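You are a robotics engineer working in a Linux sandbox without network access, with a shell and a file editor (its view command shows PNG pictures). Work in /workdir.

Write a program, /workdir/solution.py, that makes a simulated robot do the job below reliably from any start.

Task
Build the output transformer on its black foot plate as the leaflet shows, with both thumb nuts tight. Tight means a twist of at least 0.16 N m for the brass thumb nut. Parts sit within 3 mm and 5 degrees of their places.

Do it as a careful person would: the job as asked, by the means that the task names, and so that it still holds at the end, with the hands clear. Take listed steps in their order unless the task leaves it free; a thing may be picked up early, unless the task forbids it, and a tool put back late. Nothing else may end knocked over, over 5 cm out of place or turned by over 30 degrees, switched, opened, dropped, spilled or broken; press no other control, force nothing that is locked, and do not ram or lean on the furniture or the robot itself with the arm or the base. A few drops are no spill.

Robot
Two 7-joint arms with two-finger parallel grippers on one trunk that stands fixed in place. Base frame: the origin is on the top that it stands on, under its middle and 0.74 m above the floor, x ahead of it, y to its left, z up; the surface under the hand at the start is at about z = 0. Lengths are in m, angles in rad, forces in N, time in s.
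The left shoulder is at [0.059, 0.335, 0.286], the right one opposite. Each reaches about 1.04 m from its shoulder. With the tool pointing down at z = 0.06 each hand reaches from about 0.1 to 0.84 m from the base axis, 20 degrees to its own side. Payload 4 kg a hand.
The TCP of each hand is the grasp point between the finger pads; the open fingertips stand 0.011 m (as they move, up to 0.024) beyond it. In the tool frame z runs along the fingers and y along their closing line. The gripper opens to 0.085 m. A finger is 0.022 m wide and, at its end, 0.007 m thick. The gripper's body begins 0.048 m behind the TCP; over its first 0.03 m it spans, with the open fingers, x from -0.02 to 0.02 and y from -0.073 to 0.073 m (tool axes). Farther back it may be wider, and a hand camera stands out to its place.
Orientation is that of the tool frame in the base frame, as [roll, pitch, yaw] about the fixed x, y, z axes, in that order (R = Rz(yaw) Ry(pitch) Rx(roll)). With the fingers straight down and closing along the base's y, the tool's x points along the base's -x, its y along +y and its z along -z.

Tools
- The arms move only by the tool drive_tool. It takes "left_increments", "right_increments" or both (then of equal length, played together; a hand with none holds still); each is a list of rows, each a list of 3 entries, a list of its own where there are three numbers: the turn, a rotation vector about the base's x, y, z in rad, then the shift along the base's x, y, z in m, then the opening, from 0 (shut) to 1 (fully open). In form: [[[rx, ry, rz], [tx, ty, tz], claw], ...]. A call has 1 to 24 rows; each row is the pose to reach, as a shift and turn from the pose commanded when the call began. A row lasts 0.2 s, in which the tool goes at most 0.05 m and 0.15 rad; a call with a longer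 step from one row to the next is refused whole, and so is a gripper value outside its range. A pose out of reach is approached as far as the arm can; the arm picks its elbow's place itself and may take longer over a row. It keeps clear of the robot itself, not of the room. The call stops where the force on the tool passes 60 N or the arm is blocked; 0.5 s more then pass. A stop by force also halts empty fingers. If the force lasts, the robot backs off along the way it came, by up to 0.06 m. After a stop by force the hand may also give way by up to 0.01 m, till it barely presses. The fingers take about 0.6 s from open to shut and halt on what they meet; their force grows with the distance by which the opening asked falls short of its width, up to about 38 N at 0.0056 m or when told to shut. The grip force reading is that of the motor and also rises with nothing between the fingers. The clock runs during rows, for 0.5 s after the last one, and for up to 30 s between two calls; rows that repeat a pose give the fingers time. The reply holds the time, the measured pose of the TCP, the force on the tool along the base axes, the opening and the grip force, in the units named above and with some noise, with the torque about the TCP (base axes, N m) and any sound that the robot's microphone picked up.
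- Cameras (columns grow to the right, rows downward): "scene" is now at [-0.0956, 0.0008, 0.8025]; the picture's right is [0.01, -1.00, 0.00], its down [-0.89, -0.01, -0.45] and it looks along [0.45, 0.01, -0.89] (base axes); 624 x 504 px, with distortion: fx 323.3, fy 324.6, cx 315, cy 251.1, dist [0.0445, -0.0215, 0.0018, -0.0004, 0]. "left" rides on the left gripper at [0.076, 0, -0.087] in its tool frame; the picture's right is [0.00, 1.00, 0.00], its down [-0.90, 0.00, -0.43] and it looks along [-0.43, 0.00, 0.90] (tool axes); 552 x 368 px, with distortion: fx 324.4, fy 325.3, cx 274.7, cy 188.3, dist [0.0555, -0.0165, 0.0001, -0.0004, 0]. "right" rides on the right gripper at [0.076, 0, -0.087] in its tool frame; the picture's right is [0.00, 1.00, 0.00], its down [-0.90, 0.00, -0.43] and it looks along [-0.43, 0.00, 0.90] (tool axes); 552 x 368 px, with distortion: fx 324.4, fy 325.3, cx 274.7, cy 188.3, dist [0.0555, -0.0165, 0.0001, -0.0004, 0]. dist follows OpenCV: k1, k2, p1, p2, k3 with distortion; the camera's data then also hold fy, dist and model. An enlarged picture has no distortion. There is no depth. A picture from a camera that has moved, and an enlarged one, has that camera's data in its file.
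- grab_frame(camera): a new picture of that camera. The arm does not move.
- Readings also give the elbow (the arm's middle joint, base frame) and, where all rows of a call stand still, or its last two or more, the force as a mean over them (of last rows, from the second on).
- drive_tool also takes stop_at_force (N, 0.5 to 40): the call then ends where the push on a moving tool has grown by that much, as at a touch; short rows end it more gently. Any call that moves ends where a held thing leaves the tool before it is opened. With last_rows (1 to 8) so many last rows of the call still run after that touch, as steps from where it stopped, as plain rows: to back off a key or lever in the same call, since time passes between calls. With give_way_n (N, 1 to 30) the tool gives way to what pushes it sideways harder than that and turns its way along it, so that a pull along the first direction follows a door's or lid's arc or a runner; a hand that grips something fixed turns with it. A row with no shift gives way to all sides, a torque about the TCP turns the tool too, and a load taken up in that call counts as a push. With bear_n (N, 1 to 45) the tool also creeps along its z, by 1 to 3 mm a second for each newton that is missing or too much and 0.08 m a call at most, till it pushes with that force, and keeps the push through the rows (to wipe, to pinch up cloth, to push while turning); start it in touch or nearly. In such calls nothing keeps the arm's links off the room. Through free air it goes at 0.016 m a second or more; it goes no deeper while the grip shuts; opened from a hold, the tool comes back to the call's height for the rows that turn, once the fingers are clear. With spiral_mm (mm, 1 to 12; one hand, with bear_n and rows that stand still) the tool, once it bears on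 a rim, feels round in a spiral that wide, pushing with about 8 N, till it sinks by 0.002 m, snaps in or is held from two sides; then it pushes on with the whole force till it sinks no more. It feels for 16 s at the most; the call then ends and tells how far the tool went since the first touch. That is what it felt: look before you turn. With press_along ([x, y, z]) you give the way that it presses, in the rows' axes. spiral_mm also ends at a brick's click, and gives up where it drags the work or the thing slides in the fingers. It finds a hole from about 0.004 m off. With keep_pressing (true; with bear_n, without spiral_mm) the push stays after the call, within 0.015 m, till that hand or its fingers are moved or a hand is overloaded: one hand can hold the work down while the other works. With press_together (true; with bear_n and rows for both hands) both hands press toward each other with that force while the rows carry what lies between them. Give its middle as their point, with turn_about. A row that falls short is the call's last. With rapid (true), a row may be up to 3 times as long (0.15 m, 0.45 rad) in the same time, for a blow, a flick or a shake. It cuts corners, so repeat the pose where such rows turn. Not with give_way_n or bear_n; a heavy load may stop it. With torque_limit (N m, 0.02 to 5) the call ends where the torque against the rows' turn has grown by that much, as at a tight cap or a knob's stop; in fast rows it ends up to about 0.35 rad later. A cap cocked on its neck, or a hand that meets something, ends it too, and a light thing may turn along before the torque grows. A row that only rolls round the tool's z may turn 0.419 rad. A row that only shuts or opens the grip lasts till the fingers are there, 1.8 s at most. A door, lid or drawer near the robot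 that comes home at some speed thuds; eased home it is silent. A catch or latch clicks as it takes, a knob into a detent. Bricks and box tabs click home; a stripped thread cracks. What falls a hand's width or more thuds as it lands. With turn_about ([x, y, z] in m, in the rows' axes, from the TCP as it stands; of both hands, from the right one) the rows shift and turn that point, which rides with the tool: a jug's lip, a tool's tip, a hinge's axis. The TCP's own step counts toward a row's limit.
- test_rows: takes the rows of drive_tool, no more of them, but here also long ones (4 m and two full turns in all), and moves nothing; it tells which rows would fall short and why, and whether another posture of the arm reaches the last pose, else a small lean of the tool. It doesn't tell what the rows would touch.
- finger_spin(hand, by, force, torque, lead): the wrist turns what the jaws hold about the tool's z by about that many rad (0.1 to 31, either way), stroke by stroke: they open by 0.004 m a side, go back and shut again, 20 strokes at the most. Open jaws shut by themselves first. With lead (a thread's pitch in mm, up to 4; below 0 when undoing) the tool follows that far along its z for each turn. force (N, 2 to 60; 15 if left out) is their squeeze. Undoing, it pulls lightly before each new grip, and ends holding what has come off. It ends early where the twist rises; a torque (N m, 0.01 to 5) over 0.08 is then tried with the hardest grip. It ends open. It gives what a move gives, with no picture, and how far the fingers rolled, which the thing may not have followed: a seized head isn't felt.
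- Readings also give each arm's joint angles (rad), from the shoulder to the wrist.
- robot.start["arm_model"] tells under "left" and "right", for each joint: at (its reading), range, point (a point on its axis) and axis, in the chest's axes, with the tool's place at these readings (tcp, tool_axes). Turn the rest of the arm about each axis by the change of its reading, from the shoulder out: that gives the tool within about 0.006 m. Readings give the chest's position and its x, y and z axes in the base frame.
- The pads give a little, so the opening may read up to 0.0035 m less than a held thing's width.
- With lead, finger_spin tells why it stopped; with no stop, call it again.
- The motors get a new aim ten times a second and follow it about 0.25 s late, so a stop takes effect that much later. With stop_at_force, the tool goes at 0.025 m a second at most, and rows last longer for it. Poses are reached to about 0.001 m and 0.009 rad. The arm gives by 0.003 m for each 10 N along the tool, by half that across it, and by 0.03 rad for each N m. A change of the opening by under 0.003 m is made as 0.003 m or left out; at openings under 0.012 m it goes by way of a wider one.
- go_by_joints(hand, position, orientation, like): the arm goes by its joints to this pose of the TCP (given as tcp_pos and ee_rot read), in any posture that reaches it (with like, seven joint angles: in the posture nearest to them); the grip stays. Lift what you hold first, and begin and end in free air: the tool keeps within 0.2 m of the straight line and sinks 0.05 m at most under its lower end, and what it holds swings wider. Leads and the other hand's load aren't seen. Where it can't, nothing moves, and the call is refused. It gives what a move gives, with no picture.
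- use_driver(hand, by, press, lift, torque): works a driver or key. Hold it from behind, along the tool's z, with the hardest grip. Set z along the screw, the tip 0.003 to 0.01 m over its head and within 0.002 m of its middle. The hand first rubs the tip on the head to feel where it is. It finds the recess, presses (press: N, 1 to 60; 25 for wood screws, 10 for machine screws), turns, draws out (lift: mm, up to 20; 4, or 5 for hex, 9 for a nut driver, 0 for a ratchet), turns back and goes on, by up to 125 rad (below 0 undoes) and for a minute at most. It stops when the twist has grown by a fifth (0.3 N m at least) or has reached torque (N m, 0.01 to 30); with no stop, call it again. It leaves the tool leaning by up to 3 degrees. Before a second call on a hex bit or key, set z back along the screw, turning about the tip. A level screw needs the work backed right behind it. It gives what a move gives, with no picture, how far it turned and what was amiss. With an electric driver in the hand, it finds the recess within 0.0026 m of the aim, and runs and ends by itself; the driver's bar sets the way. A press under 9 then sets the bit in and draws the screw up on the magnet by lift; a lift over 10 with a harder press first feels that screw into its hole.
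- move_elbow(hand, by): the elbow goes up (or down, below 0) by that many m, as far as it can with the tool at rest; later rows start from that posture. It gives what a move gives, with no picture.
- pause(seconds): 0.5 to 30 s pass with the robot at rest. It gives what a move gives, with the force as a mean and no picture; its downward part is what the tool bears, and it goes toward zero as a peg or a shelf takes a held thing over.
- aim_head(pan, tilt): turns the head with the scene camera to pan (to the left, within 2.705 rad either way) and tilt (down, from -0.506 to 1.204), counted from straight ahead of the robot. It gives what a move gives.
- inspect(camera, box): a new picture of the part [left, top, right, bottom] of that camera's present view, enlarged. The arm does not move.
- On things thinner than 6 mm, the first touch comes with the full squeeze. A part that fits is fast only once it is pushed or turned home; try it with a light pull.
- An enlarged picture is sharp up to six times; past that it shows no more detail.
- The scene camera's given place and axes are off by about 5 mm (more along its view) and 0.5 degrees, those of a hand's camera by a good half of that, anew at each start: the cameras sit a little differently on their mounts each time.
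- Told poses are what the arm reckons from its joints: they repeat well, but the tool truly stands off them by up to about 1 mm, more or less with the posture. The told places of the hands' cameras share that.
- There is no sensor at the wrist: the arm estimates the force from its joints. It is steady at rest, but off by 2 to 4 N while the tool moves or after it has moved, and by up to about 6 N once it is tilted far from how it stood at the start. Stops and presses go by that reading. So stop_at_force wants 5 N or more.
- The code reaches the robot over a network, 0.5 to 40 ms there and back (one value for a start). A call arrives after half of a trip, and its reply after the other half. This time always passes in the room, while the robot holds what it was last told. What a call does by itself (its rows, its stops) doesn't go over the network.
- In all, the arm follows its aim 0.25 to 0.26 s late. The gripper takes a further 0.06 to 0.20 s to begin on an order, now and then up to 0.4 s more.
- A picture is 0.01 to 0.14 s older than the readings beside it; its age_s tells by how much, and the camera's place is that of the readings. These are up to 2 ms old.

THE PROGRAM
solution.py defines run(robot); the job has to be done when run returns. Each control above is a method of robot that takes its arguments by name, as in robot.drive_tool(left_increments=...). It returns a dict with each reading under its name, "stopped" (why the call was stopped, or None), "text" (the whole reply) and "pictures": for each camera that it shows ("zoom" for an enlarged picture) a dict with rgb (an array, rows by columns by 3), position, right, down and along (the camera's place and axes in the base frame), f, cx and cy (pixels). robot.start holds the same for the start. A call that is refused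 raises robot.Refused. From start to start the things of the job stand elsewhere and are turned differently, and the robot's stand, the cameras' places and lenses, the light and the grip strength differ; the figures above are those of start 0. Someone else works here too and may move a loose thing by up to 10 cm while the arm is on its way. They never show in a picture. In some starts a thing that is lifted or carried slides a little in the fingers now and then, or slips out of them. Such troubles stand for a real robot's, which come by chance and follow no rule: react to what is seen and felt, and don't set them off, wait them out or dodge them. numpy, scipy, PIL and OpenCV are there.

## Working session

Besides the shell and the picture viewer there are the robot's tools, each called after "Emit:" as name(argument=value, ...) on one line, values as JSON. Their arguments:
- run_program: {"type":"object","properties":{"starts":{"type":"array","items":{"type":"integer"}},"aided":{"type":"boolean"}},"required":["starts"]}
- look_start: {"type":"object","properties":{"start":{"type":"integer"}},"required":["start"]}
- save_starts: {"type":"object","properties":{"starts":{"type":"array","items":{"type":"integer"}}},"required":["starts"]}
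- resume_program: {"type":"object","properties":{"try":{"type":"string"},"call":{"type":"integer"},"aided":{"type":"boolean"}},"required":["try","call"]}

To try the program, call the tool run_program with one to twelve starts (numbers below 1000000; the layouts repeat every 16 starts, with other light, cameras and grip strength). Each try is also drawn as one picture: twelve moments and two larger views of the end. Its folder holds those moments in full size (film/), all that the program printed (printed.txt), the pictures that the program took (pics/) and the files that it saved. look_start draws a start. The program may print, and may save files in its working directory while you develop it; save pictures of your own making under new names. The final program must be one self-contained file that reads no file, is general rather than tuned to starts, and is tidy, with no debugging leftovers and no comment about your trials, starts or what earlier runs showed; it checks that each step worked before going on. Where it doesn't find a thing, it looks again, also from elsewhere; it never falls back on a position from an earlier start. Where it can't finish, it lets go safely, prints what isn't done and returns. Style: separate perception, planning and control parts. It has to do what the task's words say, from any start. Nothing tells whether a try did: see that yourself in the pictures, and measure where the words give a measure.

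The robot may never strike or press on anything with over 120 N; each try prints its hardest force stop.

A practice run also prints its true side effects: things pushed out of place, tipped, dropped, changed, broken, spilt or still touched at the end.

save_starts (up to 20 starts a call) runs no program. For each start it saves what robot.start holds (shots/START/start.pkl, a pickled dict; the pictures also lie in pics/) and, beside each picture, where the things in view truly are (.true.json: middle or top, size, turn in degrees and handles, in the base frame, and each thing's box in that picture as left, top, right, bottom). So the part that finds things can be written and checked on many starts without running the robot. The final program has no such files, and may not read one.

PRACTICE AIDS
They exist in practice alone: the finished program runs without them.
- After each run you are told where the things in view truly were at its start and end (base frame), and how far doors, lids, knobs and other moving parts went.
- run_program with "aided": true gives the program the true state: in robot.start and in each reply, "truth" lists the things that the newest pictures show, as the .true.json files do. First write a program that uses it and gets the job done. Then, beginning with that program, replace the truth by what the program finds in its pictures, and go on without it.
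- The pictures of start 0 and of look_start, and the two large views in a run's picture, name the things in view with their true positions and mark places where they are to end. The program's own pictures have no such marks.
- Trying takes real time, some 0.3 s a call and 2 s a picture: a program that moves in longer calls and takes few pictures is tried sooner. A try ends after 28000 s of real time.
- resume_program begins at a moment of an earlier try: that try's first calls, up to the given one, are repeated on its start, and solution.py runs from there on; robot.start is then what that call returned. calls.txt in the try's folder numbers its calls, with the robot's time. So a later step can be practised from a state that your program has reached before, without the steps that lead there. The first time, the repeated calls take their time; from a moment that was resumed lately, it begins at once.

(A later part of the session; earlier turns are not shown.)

```bash
cd /workdir && wc -l src/*.py && cat src/45_planner.py
```

```text
   259 src/10_geometry.py
   182 src/20_models.py
   322 src/30_vision.py
   247 src/35_world.py
   125 src/37_survey.py
    70 src/40_kinematics.py
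   402 src/45_planner.py
   134 src/50_arm.py
   276 src/55_pilot.py
   484 src/60_builder.py
  2501 total


TRAVEL_HEIGHT = 0.142  # of the lowest point of hand and load: over the studs and their nuts
SWEEP_HEIGHT = 0.1     # the least that is left of it where a route sags: over any loose part
READY = 0.06           # how far behind a grip the hand stops to look
FINGER_ROOM, PALM_ROOM, LINK_RADIUS = 1.0 * MM, 5 * MM, 0.055
RELEASE = 6 * MM       # how much wider than a part the jaws open to let go of it
STEEPEST, LEAST_BITE = 1.1, 2.6 * MM
MIDFIELD = (0.3, 0.0)  # where both arms reach best
WRIST_ROLL = 0.45      # the most that a straight move may roll the forearm; past that the arm swings its elbow out
APART = 0.08           # how far behind their meeting two hands wait
DETOUR = [0, -0.2, 0, 0, 0, 0, 0], [0.25, 0.25, 0, 0.3, 0.3, 0.3, 0.5]  # mean and spread of a detour's joint angles


def tool_down(yaw, lean=0.0):
    return rot(EZ * yaw) @ np.diag([-1.0, 1.0, -1.0]) @ rot(EY * lean)


def backed_off(tool, distance):
    return shifted(tool, -distance * tool[:3, 2])


def lowest_point(tool, opening, load):
    shapes = [(fingers(opening), tool), (PALM, tool)] + ([(load.shape, tool @ load.T)] if load else [])
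    return min((shape.skin @ T[2, :3]).min() + T[2, 3] for shape, T in shapes)


def aloft(tool, opening, load=None):
    """The tool's pose raised, if need be, to the height at which it travels."""
    return shifted(tool, EZ * max(0.0, TRAVEL_HEIGHT - lowest_point(tool, opening, load)))


def bite(part, tool, width):
    """How far the pads reach in over the sides of a part, or over the line along which they touch a round one."""
    if part.kind.turned:
        body = part.shape.solids[0]
        x, _, z = apply(inverse(tool) @ part.T, body.centre + body.heights(MM)[:, None] * EZ).T
        return np.minimum(PAD_WIDTH / 2 - np.abs(x), fingertip(width) - z).max()
    x, y, z = apply(inverse(tool) @ part.T, part.shape.skin).T
    return fingertip(width) - z[(np.abs(x) < PAD_WIDTH / 2) & (np.abs(y) > width / 2 - 1.5 * MM)].min(initial=1.0)


def opposite_grip(plate, tool, width):
    """The pose of a second tool that takes a held plate from its upper face, beside the fingers of the first."""
    held_at = apply(inverse(plate) @ tool, EZ * fingertip(width))[0]
    R = np.diag([1.0, -1.0, -1.0]) if plate[:3, 0] @ tool[:3, 0] > 0 else np.diag([-1.0, 1.0, -1.0])
    return plate @ pose([held_at - math.copysign(PAD_WIDTH + 8 * MM, held_at), 0, fingertip(width) - 8 * MM], R)


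def sweep_length(start, end):
    """About the longest way that a point of the arm goes between two postures."""
    return float(np.abs(end - start) @ [0.6, 0.6, 0.4, 0.5, 0.3, 0.3, 0.1])


class Grip:
    """A way to take a part: the arm, its tool's pose, the part's width there and how far the jaws open."""

    def __init__(self, arm, tool, width, opening, cost):
        self.arm, self.tool, self.width, self.opening, self.cost = arm, tool, width, opening, cost


class Placing:
    """A way to put a held part down: its pose there, and how far above that the fingers must let go."""

    def __init__(self, T, drop, cost):
        self.T, self.drop, self.cost = T, drop, cost


class Drag:
    """A way to draw a part along under the shut fingers: the arm, its tool's pose on the part, the part's pose after."""

    def __init__(self, arm, tool, goal):
        self.arm, self.tool, self.goal = arm, tool, goal


@contextlib.contextmanager
def supposing(part, T):
    was, part.T = part.T, T
    try:
        yield
    finally:
        part.T = was


class Planner:
    """Chooses grips, places and routes that are within reach and clear of everything known."""

    def __init__(self, world, arms):
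        self.world, self.arms, self.random = world, arms, np.random.default_rng(0)

    def other(self, arm):
        return self.arms[1 - self.arms.index(arm)]

    def hand_clear(self, tool, opening, besides=None, load=None, extra=0.0):
        shapes = [(fingers(opening), tool, FINGER_ROOM), (PALM, tool, PALM_ROOM)]
        if load:
            shapes.append((load.shape, tool @ load.T, FINGER_ROOM))
        return not any(collide(shape, T, thing.shape, thing.T,
                               room + thing.margin + (0 if thing in self.world.surfaces else extra))
                       for thing in self.world.things(besides) for shape, T, room in shapes)

    def links_clear(self, arm, joints):
        _, points, _ = arm.chain.forward(joints)
        shares = np.linspace(0, 1, 9)[:, None]
        links = np.vstack([points[1] + shares[3:] * (points[3] - points[1]), points[3] + shares * (points[5] - points[3])])
        if np.linalg.norm(links[:, None] - self.other(arm).parked_points, axis=2).min() < LINK_RADIUS + 0.1:
            return False
        return not any(thing.shape.touches(apply(inverse(thing.T), links), LINK_RADIUS + thing.margin)
                       for thing in self.world.furniture)

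    def posture(self, arm, *tools):
        """Joint angles for the first pose, if the arm can pass through all of them; else None."""
        path = []
        for tool in tools:
            path.append(arm.chain.solve(tool, path[-1] if path else None))
            if path[-1] is None or abs(path[-1][4] - path[0][4]) > WRIST_ROLL:
                return None
        return path[0] if all(self.links_clear(arm, joints) for joints in path) else None

    def effort(self, arm, start, joints):
        """A cost for a long way and for a posture near the arm's limits."""
        return 0.08 * np.abs(joints - start).max() + 2 * max(0.0, 0.25 - arm.chain.slack(joints))

    def line_clear(self, start, end, opening, besides=None, load=None):
        count = math.ceil(norm(end[:3, 3] - start[:3, 3]) / 0.015)
        return all(self.hand_clear(shifted(start, (end[:3, 3] - start[:3, 3]) * (i + 1) / count), opening, besides, load)
                   for i in range(count))

    def choose_grip(self, part, seat, nearby=None):
        """A grip for building a part in, else for turning it nearer to upright, else for moving it; or None.

        An arm that is nearby already is preferred, and so is a grip unlike those that have failed.
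        """
        choices = [(self.arms, part.failed_grips)] + [(self.arms, [])] * bool(part.failed_grips)
        for arms, shunned in [([nearby], part.failed_grips)] * bool(nearby) + choices:
            grip = (self.useful_grip(arms, part, seat, shunned)
                    or self.plan(arms, part, self.resting_places(part, as_it_is=True), STEEPEST, shunned))
            if grip:
                return grip
        return None

    def useful_grip(self, arms, part, seat, shunned=()):
        return (self.plan(arms, part, [seat], part.kind.lean, shunned)
                or self.plan(arms, part, self.resting_places(part), STEEPEST, shunned))

    def way_station(self, arm, seat):
        """A way to lay the held part down, if possible such that it can be taken on from there; or None."""
        part, found = Part(arm.load.kind, arm.tool @ arm.load.T), []
        for as_it_is, most_drop in ((False, 9), (True, 30)):
            goals = self.resting_places(part, as_it_is)
            for placing in itertools.islice(self.placings(arm, arm.joints, part, arm.load.T, arm.load_width, goals,
                                                          STEEPEST + 0.2, most_drop), 12):
                if self.route(arm, aloft(placing.T @ inverse(arm.load.T), arm.opening, arm.load)):
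                    if self.useful_grip(self.arms, Part(part.kind, placing.T), seat):
                        return placing
                    found.append(placing)
        return next(iter(found), None)

    def plan(self, arms, part, goals, lean, shunned):
        """The best grip from which the part can be put at one of the goals, or None."""
        best = None
        for cost, R, width in sorted(self.orientations(part, goals, lean), key=lambda item: item[0]):
            if best and cost + 0.15 >= best.cost:
                break
            for arm in arms:
                if any(g.arm is arm and norm(rotvec(g.tool[:3, :3].T @ R)) < 0.2 for g in shunned):
                    continue
                for grip, joints in itertools.islice(self.grips(arm, part, R, width), 3):
                    grip.cost += cost
                    if best and grip.cost >= best.cost:
                        break
                    placing = next(self.placings(arm, joints, part, inverse(grip.tool) @ part.T, width, goals, lean, 6), None)
                    if placing:
                        grip.cost += placing.cost
                        best = grip if best is None or grip.cost < best.cost else best
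                        break
        return best

    @staticmethod
    def orientations(part, goals, lean):
        """The tool's orientations with the pads flat on the part, each with a cost for leaning and the width."""
        kind, R = part.kind, part.T[:3, :3]
        downs = np.unique(np.reshape([-(goal @ S)[2, :3] for goal in goals for S in kind.symmetries], (-1, 3)).round(3), axis=0)
        if kind.turned:
            across = np.cross(EZ, R[:, 2]) if abs(R[2, 2]) < 0.995 else np.cross(EX, R[:, 2])
            closings = [(rot(R[:, 2] * a) @ unit(across), kind.size[1]) for a in np.radians(np.arange(0, 360, 15))]
        else:
            closings = [(s * R @ axis, kind.size @ axis) for axis in kind.closings for s in SIDES]
        for y, width in closings:
            square = R[:, 2] if abs(R[:, 2] @ y) < 0.5 else R[:, 1]
            for angle in np.radians(np.arange(0, 360, 7.5)):
                z = rot(y * angle) @ square
                taking, giving = angle_between(z, -EZ), math.acos(min((downs @ (R.T @ z)).max(initial=-1), 1))
                if taking < STEEPEST and giving < lean:
                    yield 1.5 * taking ** 2 + 1.5 * giving ** 2 + 2 * giving, np.column_stack([np.cross(y, z), y, z]), width

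    def grips(self, arm, part, R, width):
        """Grips in that orientation that are clear and within reach, the deepest and most central first."""
        depths, offsets = part.kind.depths, [R[:, 0] * x * MM for x in (0, -4, 4, -8, 8)]
        if part.kind.marks:
            offsets += [part.T[:3, 0] * x * MM for x in (-20, 20, -32, 32)]
        if part.kind is NUT and R[:, 2] @ part.T[:3, 2] < -0.99:
            depths, offsets = SPIN_DEPTHS, offsets[:1]
        if part.kind is CLAMP and R[:, 2] @ part.T[:3, 2] > 0:
            depths = depths - LIP_HEIGHT
        middle = pose(part.T[:3, 3] - R[:, 2] * (fingertip(width) - depths[0]), R)
        ready = backed_off(middle, READY)
        joints = self.posture(arm, aloft(ready, FULL_OPENING), ready, middle)
        if joints is None or not self.hand_clear(ready, width, part):
            return
        hidden = hidden_from(apply(ready, arm.mount[:3, 3]), apply(part.T, part.shape.inside[:20]), self.world.blockers(part))
        options = [(2 * hidden.mean() + 0.2 * k + 50 * norm(offset) + c, R[:, 2] * (depth - depths[0]) + offset, gap, extra)
                   for k, depth in enumerate(depths) for offset in offsets
                   for gap, extra, c in ((12 * MM, 5 * MM, 0), (10 * MM, 0, 0.4), (5 * MM, 0, 1.0))]
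        for cost, shift, gap, extra in sorted(options, key=lambda item: item[0]):
            tool, opening = shifted(middle, shift), min(width + gap, FULL_OPENING)
            if part.kind.turned and bite(part, tool, width) < LEAST_BITE:
                continue
            if not (self.hand_clear(tool, width, part) and self.hand_clear(tool, opening, part, extra=extra)):
                continue
            ready, lifted = backed_off(tool, READY), aloft(tool, width, Thing(part.shape, inverse(tool) @ part.T))
            if (self.posture(arm, aloft(ready, opening), ready, tool, lifted) is not None
                    and self.line_clear(tool, ready, opening, part) and self.line_clear(tool, lifted, width, part)
                    and self.line_clear(ready, aloft(ready, opening), opening, part)):
                yield Grip(arm, tool, width, opening, cost + self.effort(arm, arm.joints, joints)), joints

    def placings(self, arm, joints, part, hold, width, goals, lean, most_drop=9):
        """The ways to put a part, held like that, at one of the goals; the best first."""
        options = []
        for T in (goal @ S for goal in goals for S in part.kind.symmetries):
            tool = T @ inverse(hold)
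            guess = arm.chain.first_guess(tool) if tilt_of(tool) < lean else None
            if guess is not None:
                options.append((self.effort(arm, joints, guess) + 3 * tilt_of(tool) ** 2, T, tool))
        for cost, T, tool in sorted(options, key=lambda item: item[0])[:32]:
            high = aloft(tool, width, Thing(part.shape, hold))
            reached = self.posture(arm, high, tool)
            if reached is None or arm.chain.slack(reached) < 0.08:
                continue
            for drop in np.arange(most_drop + 1) * MM:
                low = shifted(tool, EZ * drop)
                if self.hand_clear(low, width, part) and self.hand_clear(low, width + RELEASE, part):
                    if self.line_clear(low, high, width + RELEASE, part):
                        yield Placing(T, drop, cost + 30 * drop)
                    break

    def resting_places(self, part, as_it_is=False):
        """Poses on free, level spots in front of the arms, in which the part lies nearer to upright or as it is."""
        kind, world = part.kind, self.world
        wanted = max(0, kind.turns_left(part.T) - 1)
        rests = [part.T[:3, :3]] if as_it_is else [rest for rest, turns in kind.rests if turns == wanted]
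        radius = max(np.linalg.norm(kind.shape.skin @ rest[:2].T, axis=1).max() for rest in rests)
        spots = grid(np.arange(0.12, 0.53, 0.01), np.arange(-0.3, 0.41, 0.01), [0.0])
        beyond = world.beyond_board(spots)
        spots[:, 2] = (beyond < 0) * BOARD_TOP * MM
        room = np.min([thing.shape.distance(apply(inverse(thing.T), spots + EZ * z)) - thing.margin
                       for thing in world.things(part) if thing not in world.surfaces for z in (0.01, 0.06)], axis=0) - radius
        appeal = np.minimum(room, 0.06) - 0.1 * np.linalg.norm(spots[:, :2] - MIDFIELD, axis=1)
        usable = (room > 0.012) & (np.abs(beyond) > radius + 4 * MM)
        chosen = []
        for spot in spots[usable][np.argsort(-appeal[usable])]:
            if len(chosen) < 4 and all(norm(spot - other) > 0.08 for other in chosen):
                chosen.append(spot)
        spins = [0.0] if kind.turned and not as_it_is else np.arange(0, 2 * math.pi, math.pi / 4)
        return [lying(kind, rot(EZ * spin) @ rest, spot, spot[2]) for spot in chosen for rest in rests for spin in spins]

    def meeting(self, giver):
        """A pose in which an arm holds its plate out, in free air, for the other hand to take; or None."""
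        taker, load, options = self.other(giver), giver.load, []
        way = unit(taker.chain.shoulder - giver.chain.shoulder)
        for x, y, z, roll in grid((0.4, 0.5), (0, 0.06, 0.12), (0.28, 0.38), np.arange(8) * math.pi / 4):
            plate = pose([x, y, z], swing(EZ, way) @ rot(EZ * roll))
            giving = plate @ inverse(load.T)
            hands = (giver, giving, load), (taker, opposite_grip(plate, giving, giver.load_width), None)
            postures = [self.posture(arm, backed_off(tool, APART), tool) for arm, tool, _ in hands]
            if all(q is not None for q in postures) and all(
                    self.hand_clear(backed_off(tool, back), FULL_OPENING, load=held, extra=0.02)
                    for _, tool, held in hands for back in (0, APART)):
                options.append((sum(self.effort(arm, arm.joints, q) for arm, q in zip((giver, taker), postures)) + z, giving))
        return min(options, key=lambda item: item[0], default=(0, None))[1]

    def choose_drag(self, part, seat):
        """A way to draw a part that can't be gripped to where it can; or None."""
        touches = sorted(self.touches(part), key=lambda item: item[0])
        for goal in itertools.islice(self.drag_goals(part), 20):
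            shift = goal[:3, 3] - part.T[:3, 3]
            drags = (Drag(arm, tool, goal) for _, arm, tool in touches
                     if self.posture(arm, tool, shifted(tool, shift), aloft(shifted(tool, shift), 0)) is not None
                     and self.line_clear(tool, shifted(tool, shift), 0, part))
            drag = next(drags, None)
            with supposing(part, goal):
                if drag and self.choose_grip(part, seat):
                    return drag
        return None

    def touches(self, part):
        """Clear poses of the shut fingers on top of a part, each with its cost and its arm."""
        column = part.T[:3, 3] + np.arange(0, part.shape.reach, 0.5 * MM)[:, None] * EZ
        inside = np.min([solid.distance(apply(inverse(part.T), column)) for solid in part.shape.solids], axis=0) < 0
        top = column[np.flatnonzero(inside).max(initial=0)]
        leans = [np.zeros(3)] + [rot(EZ * a) @ EX * lean for lean in (0.3, 0.6) for a in np.arange(8) * math.pi / 4]
        for arm, lean, yaw in itertools.product(self.arms, leans, np.arange(8) * math.pi / 4):
            tool = backed_off(pose(top, rot(lean) @ tool_down(yaw)), fingertip(0))
            tool = shifted(tool, EZ * (top[2] - lowest_point(tool, 0, None)))
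            joints = self.posture(arm, aloft(tool, 0), tool)
            if joints is not None and self.hand_clear(tool, 0, part) and self.line_clear(tool, aloft(tool, 0), 0, part):
                yield self.effort(arm, arm.joints, joints) + 2 * norm(lean), arm, tool

    def drag_goals(self, part):
        """Level poses to which a part can slide without meeting anything or climbing the board; the best first."""
        world, R, goals = self.world, part.kind.squared(part.T[:3, :3]), []
        others = [thing for thing in world.things(part) if thing not in world.surfaces]
        from_board = world.beyond_board(apply(part.T, part.shape.skin)).min() < -1.5 * MM
        for bearing in heading(world.board.T) + np.arange(16) * math.pi / 8:
            for distance in np.arange(0.01, 0.2, 0.01):
                point = part.T[:3, 3] + rot(EZ * bearing) @ EX * distance
                T = lying(part.kind, R, point, world.ground(point))
                skin = apply(T, part.shape.skin)
                room = min(thing.shape.distance(apply(inverse(thing.T), skin)).min() - thing.margin for thing in others)
                beyond = world.beyond_board(skin)
                if room < min(0.0, distance / 4 - 8 * MM) or (beyond.min() < -1.5 * MM and not from_board):
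                    break
                if distance > 0.025 and (beyond.min() > -1.5 * MM or beyond.max() < -3 * MM):
                    goals.append((min(room, 0.03) - 0.2 * norm(point[:2] - MIDFIELD) - 0.1 * distance, T))
        chosen = []
        for _, T in sorted(goals, key=lambda item: -item[0]):
            if all(norm(T[:3, 3] - other[:3, 3]) > 0.025 for other in chosen):
                chosen.append(T)
        return iter(chosen)

    def route(self, arm, tool):
        """Postures that take the arm to a pose without touching anything, the last being the goal; or None."""
        start, goal = arm.joints, arm.chain.solve(tool)
        if goal is None:
            return None
        for rise, pull in ((0, 0), (0.04, 0), (0.1, 0.04), (0.2, 0.08)):
            for vias in ([(start + goal) / 2], [start, goal]) if rise else ([],):
                path = [start] + [self.raised(arm, q, rise, pull) for q in vias] + [goal]
                if all(q is not None for q in path) and all(self.sweep_clear(arm, a, b) for a, b in zip(path, path[1:])):
                    return path[1:]
        return self.detour(arm, start, goal)

    def detour(self, arm, start, goal):
        """A route through random postures, grown from both ends until these meet; or None."""
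        trees = [[start]], [[goal]]
        for _ in range(150):
            via = start + self.random.uniform(-0.1, 1.1) * (goal - start) + self.random.normal(*DETOUR)
            if arm.chain.slack(via) > 0 and self.pose_clear(arm, via, 0.012):
                paths = [min(tree, key=lambda path: sweep_length(path[-1], via)) + [via] for tree in trees]
                joined = [self.sweep_clear(arm, *path[-2:]) for path in paths]
                if all(joined):
                    return self.shortened(arm, paths[0] + paths[1][-2::-1])
                for tree, path in itertools.compress(zip(trees, paths), joined):
                    tree.append(path)
        return None

    def shortened(self, arm, path):
        """The postures of a clear path after the first, less those that can be skipped."""
        skip = next((k for k in range(len(path) - 1, 1, -1) if self.sweep_clear(arm, path[0], path[k])), 1)
        return path[1:] if len(path) < 3 else [path[skip]] + self.shortened(arm, path[skip:])

    @staticmethod
    def raised(arm, joints, rise, pull):
        tool = arm.chain.forward(joints)[0]
        inward = (arm.chain.shoulder - tool[:3, 3]) * [1, 1, 0]
        return arm.chain.solve(shifted(tool, EZ * rise + unit(inward) * np.clip(norm(inward) - 0.3, 0, pull)), joints)

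    def pose_clear(self, arm, joints, extra):
        tool = arm.chain.forward(joints)[0]
        return (lowest_point(tool, arm.opening, arm.load) > SWEEP_HEIGHT and self.links_clear(arm, joints)
                and self.hand_clear(tool, arm.opening, load=arm.load, extra=extra))

    def sweep_clear(self, arm, start, end):
        length = sweep_length(start, end)
        shares = np.linspace(0, 1, math.ceil(length / 0.02) + 1)[1:-1]
        return all(self.pose_clear(arm, start + s * (end - start), min(0.012, 0.15 * length * min(s, 1 - s) - 0.004))
                   for s in self.random.permutation(shares))

    def vantage(self, arm, point, distance, yaws, leans):
        """The handiest clear pose from which the arm's camera sees a point from that far; or None."""
        options = []
        for yaw, lean in itertools.product(yaws, leans):
            R = tool_down(yaw, lean)
            sight = arm.mount[:3, 3] + distance * unit([-0.35, 0, 1])
            tool = aloft(pose(point - R @ sight, R), arm.opening)
            joints = self.posture(arm, tool)
            if joints is not None:
                slant = angle_between(apply(tool, arm.mount[:3, 3]) - point, EZ)
                options.append((self.effort(arm, arm.joints, joints) + 0.5 * slant ** 2, tool))
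        return next((tool for _, tool in sorted(options, key=lambda item: item[0])
                     if self.hand_clear(tool, arm.opening, extra=0.015)), None)

    def aside(self, arm, tool, bearing, distance=0.045):
        """A clear pose a little to the side of this one, for a view from another angle."""
        way = rot(EZ * bearing) @ unit(tool[:3, 1] * [1, 1, 0])
        return self.towards(arm, tool, way * distance, (1, -1, 0.45, -0.45))

    def towards(self, arm, tool, shift, shares=(1, 0.75, 0.5, 0.25)):
        """The pose shifted by the first of the shares of a shift that leaves the hand clear and within reach."""
        poses = (shifted(tool, shift * share) for share in shares)
        return next((T for T in poses if self.posture(arm, T) is not None
                     and self.hand_clear(T, FULL_OPENING, load=arm.load, extra=0.01)), tool)
```

```bash
cd /workdir && cat src/60_builder.py
```

```text
# ======================================================================================
# Control: handling one part
# ======================================================================================

TOUCH = 7  # N
SHALLOW_BITE = 3.8 * MM  # with less than this, the fingertips are set down on the surface before they close


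@contextlib.contextmanager
def shunning(part, grip):
    """After a setback the part is looked at anew, and another grip is preferred."""
    try:
        yield
    except Setback:
        part.doubtful = True
        part.failed_grips.append(grip)
        raise


class Handler:
    """Takes parts up, keeps track of how they sit in the hand, and puts them down."""

    def __init__(self, pilot, scout):
        self.pilot, self.scout, self.planner, self.world = pilot, scout, pilot.planner, pilot.world

    def take(self, part, seat):
        """Close in on a part, looking at it on the way, and lift it; returns the arm that holds it."""
        views, arm, misses = [], None, 0
        for _ in range(8):
            grip = None if part.doubtful else self.planner.choose_grip(part, seat, arm if views else None)
            if grip is None:
                if not self.scout.pin_down(part):
                    raise Setback(f"the {part.kind.name} isn't where it was seen")
                grip, views = self.planner.choose_grip(part, seat), []
            if grip is None:
                self.drag(part, seat)
                continue
            views, arm, planned = views if grip.arm is arm else [], grip.arm, part.T
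            near = bool(views)
            with shunning(part, grip):
                self.get_ready(grip, near, misses)
                views = self.scout.sight(arm, part, views[:2], may_be_hidden=near)
                tool = part.T @ inverse(planned) @ grip.tool
                if (near and len(views) > 1 and norm(difference(part.T, planned) * [1, 1, 1, 0.04, 0.04, 0.04]) < 4 * MM
                        and self.planner.hand_clear(tool, grip.opening, part, extra=-0.5 * MM)
                        and self.planner.hand_clear(shifted(tool, EZ * 0.4 * MM), grip.width, part, extra=-0.5 * MM)):
                    self.grasp(arm, part, tool, grip)
                    return arm
            misses += not views
            if misses == 2:
                self.scout.forget(part)
                raise Setback(f"the {part.kind.name} isn't where it was seen")
        part.doubtful = True
        raise Setback(f"the {part.kind.name} can't be pinned down")

    def drag(self, part, seat):
        """Press the shut fingers on a part that can't be gripped, and draw it to where it can."""
        drag = self.planner.choose_drag(part, seat)
        if drag is None:
            raise Setback(f"there is no way to grip the {part.kind.name}")
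        arm, shift = drag.arm, (drag.goal[:3, 3] - part.T[:3, 3]) * [1, 1, 0]
        self.pilot.travel(arm, aloft(drag.tool, 0))
        arm.set_jaws(0)
        part.doubtful = True
        arm.move(shifted(drag.tool, EZ * 0.015), 0.08)
        if arm.glide(shifted(drag.tool, EZ * -0.012), 0.012, stop_at_force=TOUCH):
            arm.drive([np.r_[shift * share, 0, 0, 0] for share in np.linspace(0, 1, MOST_ROWS)],
                      bear_n=TOUCH + 3, press_along=[0, 0, -1])
            part.T = drag.goal
        arm.glide(shifted(arm.tool, EZ * 0.02), 0.05)
        self.pilot.rise(arm)

    def get_ready(self, grip, near, misses):
        """Bring the hand to where it looks at a part: just behind the grip, or else higher up and to one side."""
        arm, ready = grip.arm, backed_off(grip.tool, READY)
        if near:
            if not self.planner.hand_clear(ready, arm.opening):
                arm.set_jaws(grip.opening)
            self.pilot.approach(arm, ready)
        else:
            bearing = misses * self.planner.random.uniform(0.5, 1.5) * math.pi
            self.pilot.travel(arm, self.planner.aside(arm, aloft(ready, FULL_OPENING), bearing))
            arm.set_jaws(FULL_OPENING)

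    def grasp(self, arm, part, tool, grip):
        kind, ready = part.kind, arm.tool
        arm.claw = grip.opening / FULL_OPENING
        arm.move(backed_off(tool, 0.03), 0.08)
        if arm.glide(tool, 0.025, stop_at_force=TOUCH + 2) and norm(difference(tool, arm.tool)[:3]) > 2 * MM:
            arm.glide(ready)
            raise Setback(f"the fingers met something over the {kind.name}")
        if not kind.turned and bite(part, tool, grip.width) < SHALLOW_BITE:
            arm.set_jaws(grip.width + 4 * MM)
            arm.glide(backed_off(tool, -5 * MM), 0.005, stop_at_force=TOUCH)
        arm.set_jaws(0)
        if not -4 * MM < arm.opening - grip.width < 2 * MM:
            arm.set_jaws(max(grip.opening, arm.opening + RELEASE))
            arm.glide(ready)
            raise Setback(f"the jaws didn't close on the {kind.name}")
        self.world.loose.remove(part)
        part.T = inverse(arm.tool) @ part.T
        part.T[1, 3] = 0
        arm.load, arm.load_width, part.failed_grips = part, grip.width, []
        arm.move(shifted(arm.tool, EZ * 0.02), 0.05)
        self.pilot.rise(arm)
        self.check_load(arm)

    def check_load(self, arm):
        """Measure how the held part sits in the hand."""
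        part = arm.load
        if arm.lost_load:
            raise Setback(f"the {part.kind.name} has slipped out")
        view = arm.look(apply(arm.tool @ part.T, part.shape.corners), 0.008, self.world.blockers())
        fit = find_in_hand(part.kind, part.T, [view.relative_to(arm.tool)])
        if fit.quality < 0.45:
            raise Setback(f"the {part.kind.name} isn't seen in the hand")
        part.T = part.kind.nearest(fit.T, part.T)

    def let_go(self, arm):
        part, arm.load = arm.load, None
        part.T = arm.tool @ part.T
        arm.set_jaws(arm.load_width + RELEASE)
        arm.move(shifted(arm.tool, EZ * 0.02), 0.05)
        self.pilot.rise(arm)

    def turn_over(self, giver):
        """Pass a plate that is held upside down to the other hand, which takes it from the opposite side."""
        taker, part, width = self.planner.other(giver), giver.load, giver.load_width
        giving = self.planner.meeting(giver)
        if giving is None:
            raise Setback(f"there is no room to turn the {part.kind.name} over")
        self.pilot.travel(giver, backed_off(giving, APART))
        self.pilot.take_route(taker, backed_off(opposite_grip(giving @ part.T, giving, width), APART))
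        taker.set_jaws(width + 2 * RELEASE)
        try:
            giver.move(giving)
            self.check_load(giver)
            taking = opposite_grip(giver.tool @ part.T, giver.tool, width)
            taker.move(backed_off(taking, 0.03), 0.08)
            taker.glide(taking, 0.025, stop_at_force=TOUCH + 2)
            taker.set_jaws(0)
            if not -4 * MM < taker.opening - width < 2 * MM:
                raise Setback(f"the {taker.side} hand hasn't got hold of the {part.kind.name}")
            part.T = inverse(taker.tool) @ giver.tool @ part.T
            giver.load, taker.load, taker.load_width = None, part, width
        finally:
            for arm in sorted((giver, taker), key=lambda arm: arm.load is part):
                if arm.load is None:
                    arm.set_jaws(FULL_OPENING)
                arm.glide(backed_off(arm.tool, APART), 0.08)
        self.check_load(taker)

    def lay_down(self, arm, seat):
        """Put the held part on a free spot, as near to upright as the grip allows."""
        part = arm.load
        placing = self.planner.way_station(arm, seat)
        if placing is None:
            raise Setback(f"there is no place to lay the {part.kind.name} down")
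        self.pilot.approach(arm, shifted(placing.T, EZ * 0.04) @ inverse(part.T))
        low = shifted(placing.T, EZ * (placing.drop - 0.5 * MM)) @ inverse(part.T)
        if not arm.glide(shifted(low, EZ * 0.008), 0.025, stop_at_force=TOUCH):
            arm.glide(low, 0.01, stop_at_force=TOUCH)
        self.world.loose.append(part)
        self.let_go(arm)
        part.T = placing.T


# ======================================================================================
# Control: building the transformer
# ======================================================================================

ROUNDS = 24       # the most for one step
HOVER = 2.5 * MM  # over the guide's top, where the aim is checked for the last time
STAGE = 2.5 * MM  # the way down between two checks of the aim

PIN_UNDER_NUT = 8 * MM  # from the tops of the terminal pins to that of a seated nut
NUT_PLAY = 0.6 * MM  # left under each nut until both are down; one nut alone would tip the clamp
FIRST_TURNS = 3
STROKE = 2.7  # rad in one go; longer turns bring the wrist to its limit, and then the elbow swings far out
RUNNING_SQUEEZE, HARDEST_SQUEEZE = 20, 60
RUNNING_TORQUE = 0.25
TIGHT_TORQUE = 0.45  # N m as the arm estimates it, which may be up to 0.2 more than the true twist
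LEAST_SLIP = 0.28    # N m: where the fingers slip on a nut at less, that proves nothing
LOST_LEAD = 0.8 * MM  # a nut that sinks this much less than the fingers' turns would make it has withstood them


class Fastening:
    """A thumb nut on its stud, and the hand that turns it. Its gap over the seat is felt with the shut fingers."""

    def __init__(self, pilot, arm, step, seat):
        self.pilot, self.arm, self.step, self.nut = pilot, arm, step, arm.load
        self.foot = pilot.world.foot
        self.seat_on_foot = inverse(self.foot.T) @ seat
        self.rotation = swing(arm.tool[:3, 2], -EZ) @ arm.tool[:3, :3]
        self.seated_top, self.gap, self.tight = None, None, False

    @property
    def seat(self):
        return self.foot.T @ self.seat_on_foot

    def over(self, point, height, opening):
        """The tool's pose with the fingertips at that height over a point."""
        return pose([*point[:2], height + fingertip(opening)], self.rotation)

    def touch_down(self, point, start, lowest):
        """The height at which the shut fingers meet something over a point."""
        arm, above = self.arm, self.over(point, start, 0)
        self.pilot.approach(arm, above)
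        if arm.claw:
            arm.set_jaws(0)
        arm.glide(self.over(point, lowest, 0), 0.006, stop_at_force=TOUCH)
        height = arm.tool[2, 3] - fingertip(0)
        arm.move(shifted(arm.tool, EZ * 0.008), 0.05)
        return height

    def measure(self):
        """Feel how far the nut stands over its seat; the pins of the terminal board give the measure."""
        top = self.seat[2, 3] + NUT.shape.high[2]
        felt = self.touch_down(self.seat[:3, 3], top + 0.006 + (0.008 if self.gap is None else self.gap), top - 0.004)
        if self.seated_top is None:
            pin = apply(self.foot.T, EX * math.copysign(PINS_X[1] * MM, self.step.seat[0, 3]))
            self.seated_top = self.touch_down(pin, felt + 0.008, top - PIN_UNDER_NUT - 0.005) + PIN_UNDER_NUT
        self.gap = felt - self.seated_top
        self.nut.T = shifted(self.seat, EZ * self.gap)

    def spin(self, turns, squeeze, torque):
        """Turn the nut that is between the fingers; returns why that stopped early, if it did, and the turns made."""
        arm, strokes, rolled = self.arm, math.ceil(2 * math.pi * turns / STROKE), 0.0
        arm.load, arm.claw = None, (NUT.size[1] + 2 * RELEASE) / FULL_OPENING
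        for stroke in range(strokes):
            if stroke:
                arm.move(pose(arm.tool[:3, 3], self.rotation))
            reply = self.pilot.link.call("finger_spin", hand=arm.side, by=2 * math.pi * turns / strokes, force=squeeze,
                                         torque=torque, lead=PITCH / MM)
            rolled += reply["fingers rolled"]
            if reply["stopped"]:
                break
        self.follow_drift()
        arm.move(shifted(arm.tool, EZ * 0.018), 0.05)
        self.measure()
        return reply["stopped"] or "", rolled / (2 * math.pi)

    def follow_drift(self):
        """The fingers centre on the nut, so they show whether the work has slid on the bench."""
        drift = (self.arm.tool - self.seat)[:3, 3] * [1, 1, 0]
        if norm(drift) > 2.5 * MM:
            for thing in self.pilot.world.built:
                thing.T = shifted(thing.T, drift)

    def turn(self, turns, squeeze, torque):
        """Put the fingers round the nut and turn it."""
        arm, width = self.arm, NUT.size[1]
        tool = self.over(self.seat[:3, 3], self.seated_top + self.gap - NUT.shape.high[2] - SPIN_DEPTHS[0], width)
        self.pilot.approach(arm, shifted(tool, EZ * 0.014))
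        arm.set_jaws(width + 2 * RELEASE)
        if arm.glide(tool, 0.02, stop_at_force=TOUCH + 2):
            raise Setback("the fingers met something over the thumb nut")
        return self.spin(turns, squeeze, torque)

    def tighten(self):
        """Turn the nut till it withstands the torque or the hardest grip; returns how far it still sank."""
        before = self.gap
        stopped, turns = self.turn(2, HARDEST_SQUEEZE, TIGHT_TORQUE)
        slip = re.search(r"about ([\d.]+) N m", stopped)
        self.tight = ("torque asked" in stopped or (slip is not None and float(slip[1]) > LEAST_SLIP)
                      or turns * PITCH - (before - self.gap) > LOST_LEAD)
        return before - self.gap


class Builder:
    """Goes through the steps of the leaflet, going on from what is seen and felt after each setback."""

    def __init__(self, pilot, scout):
        self.pilot, self.scout, self.planner, self.world = pilot, scout, pilot.planner, pilot.world
        self.handler = Handler(pilot, scout)
        self.done, self.fastenings = set(), []
        self.tries, self.finished = 0, False

    def holder(self):
        return next((arm for arm in self.pilot.arms if arm.load), None)

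    def build(self):
        rounds = collections.Counter()
        while not self.finished:
            step = next((step for step in STEPS if step not in self.done), None)
            rounds[step] += 1
            if rounds[step] > ROUNDS:
                raise Setback("too many attempts have failed")
            try:
                self.advance(step) if step else self.fasten()
            except Setback as setback:
                print(f"Setback: {setback}")
                self.recover()

    def recover(self):
        """Draw the hands up, and give a part up as lost if it is no longer between the fingers."""
        for arm in self.pilot.arms:
            if arm.lost_load:
                arm.load = None
                self.world.lost_at.append(arm.tool[:3, 3])
            if not arm.parked:
                arm.glide(aloft(arm.tool, arm.opening, arm.load), 0.05)

    def advance(self, step):
        """Take a step's part, unless it is held already, and build it in or lay it down for a better grip."""
        arm = self.holder()
        reference, seat = self.reference(step)
        seat = reference.T @ seat
        if arm is None:
            part = self.scout.find(step.kind, seat[:3, 3])
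            if step.kind is not NUT and step.admits(seat, part.T):
                self.world.loose.remove(part)
                return self.count_as_built(step, part)
            self.tries = 0
            arm = self.handler.take(part, seat)
        if step.kind.marks and arm.load.T[2, 2] > 0:
            return self.handler.turn_over(arm)
        self.tries += 1
        if self.tries > 3 or not self.build_in(arm, step, feel=self.tries > 1):
            self.handler.lay_down(arm, seat)

    def count_as_built(self, step, part):
        part.margin = 0.0
        self.world.built.append(part)
        self.done.add(step)

    def reference(self, step):
        """The thing by which a step's part is aimed, and the part's seat relative to it."""
        if step.kind in (WASHER, RED_COIL, YELLOW_COIL):
            return self.world.built[1], inverse(STEPS[0].seat) @ step.seat
        return self.world.foot, step.seat

    def build_in(self, arm, step, feel):
        """Aim the held part at its place, put it there and check it; False if the grip doesn't allow that."""
        part = arm.load
        reference, seat = self.reference(step)
        joints = arm.chain.rolled(arm.joints, -STROKE / 2) if part.kind is NUT else arm.joints
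        placing = next(self.planner.placings(arm, joints, part, part.T, arm.load_width, [reference.T @ seat], part.kind.lean), None)
        if placing is None or not self.can_spin(part):
            return False
        seat = inverse(reference.T) @ placing.T
        high = aloft(placing.T @ inverse(part.T), arm.opening, part)
        views = self.pilot.look_from_both_sides(arm, high, step.landmarks, 0.012, reference)
        fit = find_known(reference.shape, reference.T, views)
        if fit.quality < 0.4:
            raise Setback(f"the place for the {part.kind.name} isn't seen")
        seat = fit.T @ seat
        self.aim(arm, shifted(seat, EZ * (step.travel + HOVER)))
        if not self.can_spin(part):
            return False
        if step.kind is NUT:
            self.start_nut(arm, step, seat)
        else:
            self.slide_home(arm, step, shifted(seat, EZ * (placing.drop or -1.0 * MM)), feel)
            self.handler.let_go(arm)
            self.check_seat(arm, step, part, seat)
        self.count_as_built(step, part)
        return True

    @staticmethod
    def can_spin(part):
        """A held nut has to lie on the tool's axis, about which it will be turned, and near the fingertips."""
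        return part.kind is not NUT or (abs(part.T[0, 3]) < 1.5 * MM and part.T[2, 2] < -math.cos(0.07)
                                        and fingertip(NUT.size[1]) - part.T[2, 3] < SPIN_DEPTHS[0] + 2.5 * MM)

    def aim(self, arm, entry):
        """Bring the held part to a pose in stages, measuring each time how it sits in the hand."""
        part, holds = arm.load, []
        self.handler.check_load(arm)
        arm.move(aloft(entry @ inverse(part.T), arm.opening, part))
        arm.move(shifted(entry, EZ * 3 * STAGE) @ inverse(part.T))
        for k, gain in ((2, 1.0), (1, 0.8), (0, 0.6)):
            self.handler.check_load(arm)
            holds = [T for T in holds if norm(difference(T, part.T)[:3]) < 0.7 * MM] + [part.T]
            part.T = nudged(part.T, np.mean([difference(T, part.T) for T in holds], axis=0))
            gain = gain if len(holds) > 1 else 1.0
            step_down = difference(shifted(entry, EZ * k * STAGE) @ inverse(part.T), arm.tool)
            if arm.drive([step_down * [gain, gain, 1, gain, gain, gain]]):
                raise Setback(f"the {part.kind.name} was stopped over its place")

    def slide_home(self, arm, step, home, feel):
        """Lower the aimed part, slowly on to its guide; feel round for the way in if asked to."""
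        part = arm.load
        home = home @ inverse(part.T)
        entered = shifted(home, EZ * max(0.0, arm.tool[2, 3] - home[2, 3] - HOVER - 0.006))
        arm.glide(entered, 0.008, stop_at_force=TOUCH)
        if feel and step.travel and arm.tool[2, 3] > entered[2, 3] + 2 * MM and not arm.lost_load:
            arm.drive([np.zeros(6)] * 2, bear_n=TOUCH, spiral_mm=2, press_along=[0, 0, -1])
            if norm(arm.tool[:2, 3] - home[:2, 3]) > 3 * MM:
                raise Setback(f"the {part.kind.name} has slid off its guide")
            home[:2, 3] = arm.tool[:2, 3]
        if home[2, 3] + 0.5 * MM < arm.tool[2, 3] < entered[2, 3] + 2 * MM:
            arm.glide(home, 0.02, stop_at_force=TOUCH + 5 * feel)
        if arm.lost_load or arm.tool[2, 3] > home[2, 3] + 3.6 * MM:
            raise Setback(f"the {part.kind.name} doesn't go home")

    def check_seat(self, arm, step, part, seat):
        """See that a part lies where it should; if it is seen elsewhere, it counts as loose again."""
        arm.set_jaws(FULL_OPENING)
        part.T = seat
        views = self.pilot.look_from_both_sides(arm, arm.tool, step.landmarks, 0.012, part)
        fit = find_known(part.shape, seat, views)
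        if merit(part.kind, fit, views[0]) < SURE or not step.travel:
            other = find_near_seat(part.kind, seat, views)
            fit = other if other is not None and other.quality > fit.quality + 0.08 else fit
        if fit.quality < 0.3:
            self.world.lost_at.append(seat[:3, 3])
            raise Setback(f"the {part.kind.name} isn't seen in its place")
        if not step.admits(seat, fit.T):
            part.T = fit.T
            self.world.loose.append(part)
            raise Setback(f"the {part.kind.name} doesn't sit right")
        if step.kind is CORE:
            part.T = fit.T

    def start_nut(self, arm, step, seat):
        """Set the aimed nut on its stud and give it its first turns."""
        arm.glide(shifted(seat, EZ * 0.003) @ inverse(arm.load.T), 0.005, stop_at_force=5)
        if arm.lost_load:
            raise Setback("the thumb nut has slipped out")
        fastening = Fastening(self.pilot, arm, step, seat)
        fastening.spin(FIRST_TURNS, RUNNING_SQUEEZE, RUNNING_TORQUE)
        if fastening.gap < -2.5 * MM:
            raise Setback("the thumb nut hasn't stayed on its stud")
        self.fastenings.append(fastening)

    def check_nut(self, fastening):
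        if fastening.gap < -2.5 * MM:
            self.fastenings.remove(fastening)
            self.world.built.remove(fastening.nut)
            self.done.remove(fastening.step)
            raise Setback("a thumb nut has come off its stud")

    def fasten(self):
        """Run both nuts down, then tighten them by turns until neither gives any more."""
        for fastening in self.fastenings[::-1]:
            for _ in range(5):
                if fastening.gap < NUT_PLAY + 0.6 * MM:
                    break
                fastening.turn(min(FIRST_TURNS, (fastening.gap - NUT_PLAY) / PITCH), RUNNING_SQUEEZE, RUNNING_TORQUE)
                self.check_nut(fastening)
            else:
                raise Setback("a thumb nut doesn't run down")
        for fastening in itertools.islice(itertools.cycle(self.fastenings), 8):
            both_were_tight = all(each.tight for each in self.fastenings)
            if fastening.tighten() < PITCH / 2 and fastening.tight and both_were_tight:
                break
        else:
            raise Setback("the thumb nuts don't get tight")
        if any(abs(fastening.gap) > 2.5 * MM for fastening in self.fastenings):
            raise Setback("a thumb nut is tight but not down")
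        self.finished = True

    def stand_down(self):
        """Put down whatever is still held and draw both arms back."""
        self.recover()
        arm = self.holder()
        if arm is not None:
            self.handler.lay_down(arm, self.world.foot.T)
        self.pilot.park_both()

    def undone(self):
        names = [step.kind.name for step in STEPS if step not in self.done]
        return (f"not built in: {', '.join(names)}; " if names else "") + "the thumb nuts aren't known to be tight"


def run(robot):
    pilot = Pilot(robot)
    scout = Scout(pilot)
    builder = Builder(pilot, scout)
    try:
        pilot.unfold()
        scout.find_bench()
        scout.find_all()
        builder.build()
        print("The transformer is built and both thumb nuts are tight.")
    except Exception as trouble:
        print(f"Not finished ({trouble}): {builder.undone()}.")
    try:
        builder.stand_down()
    except Exception as trouble:
        print(f"The hands couldn't be drawn clear ({trouble}).")
```

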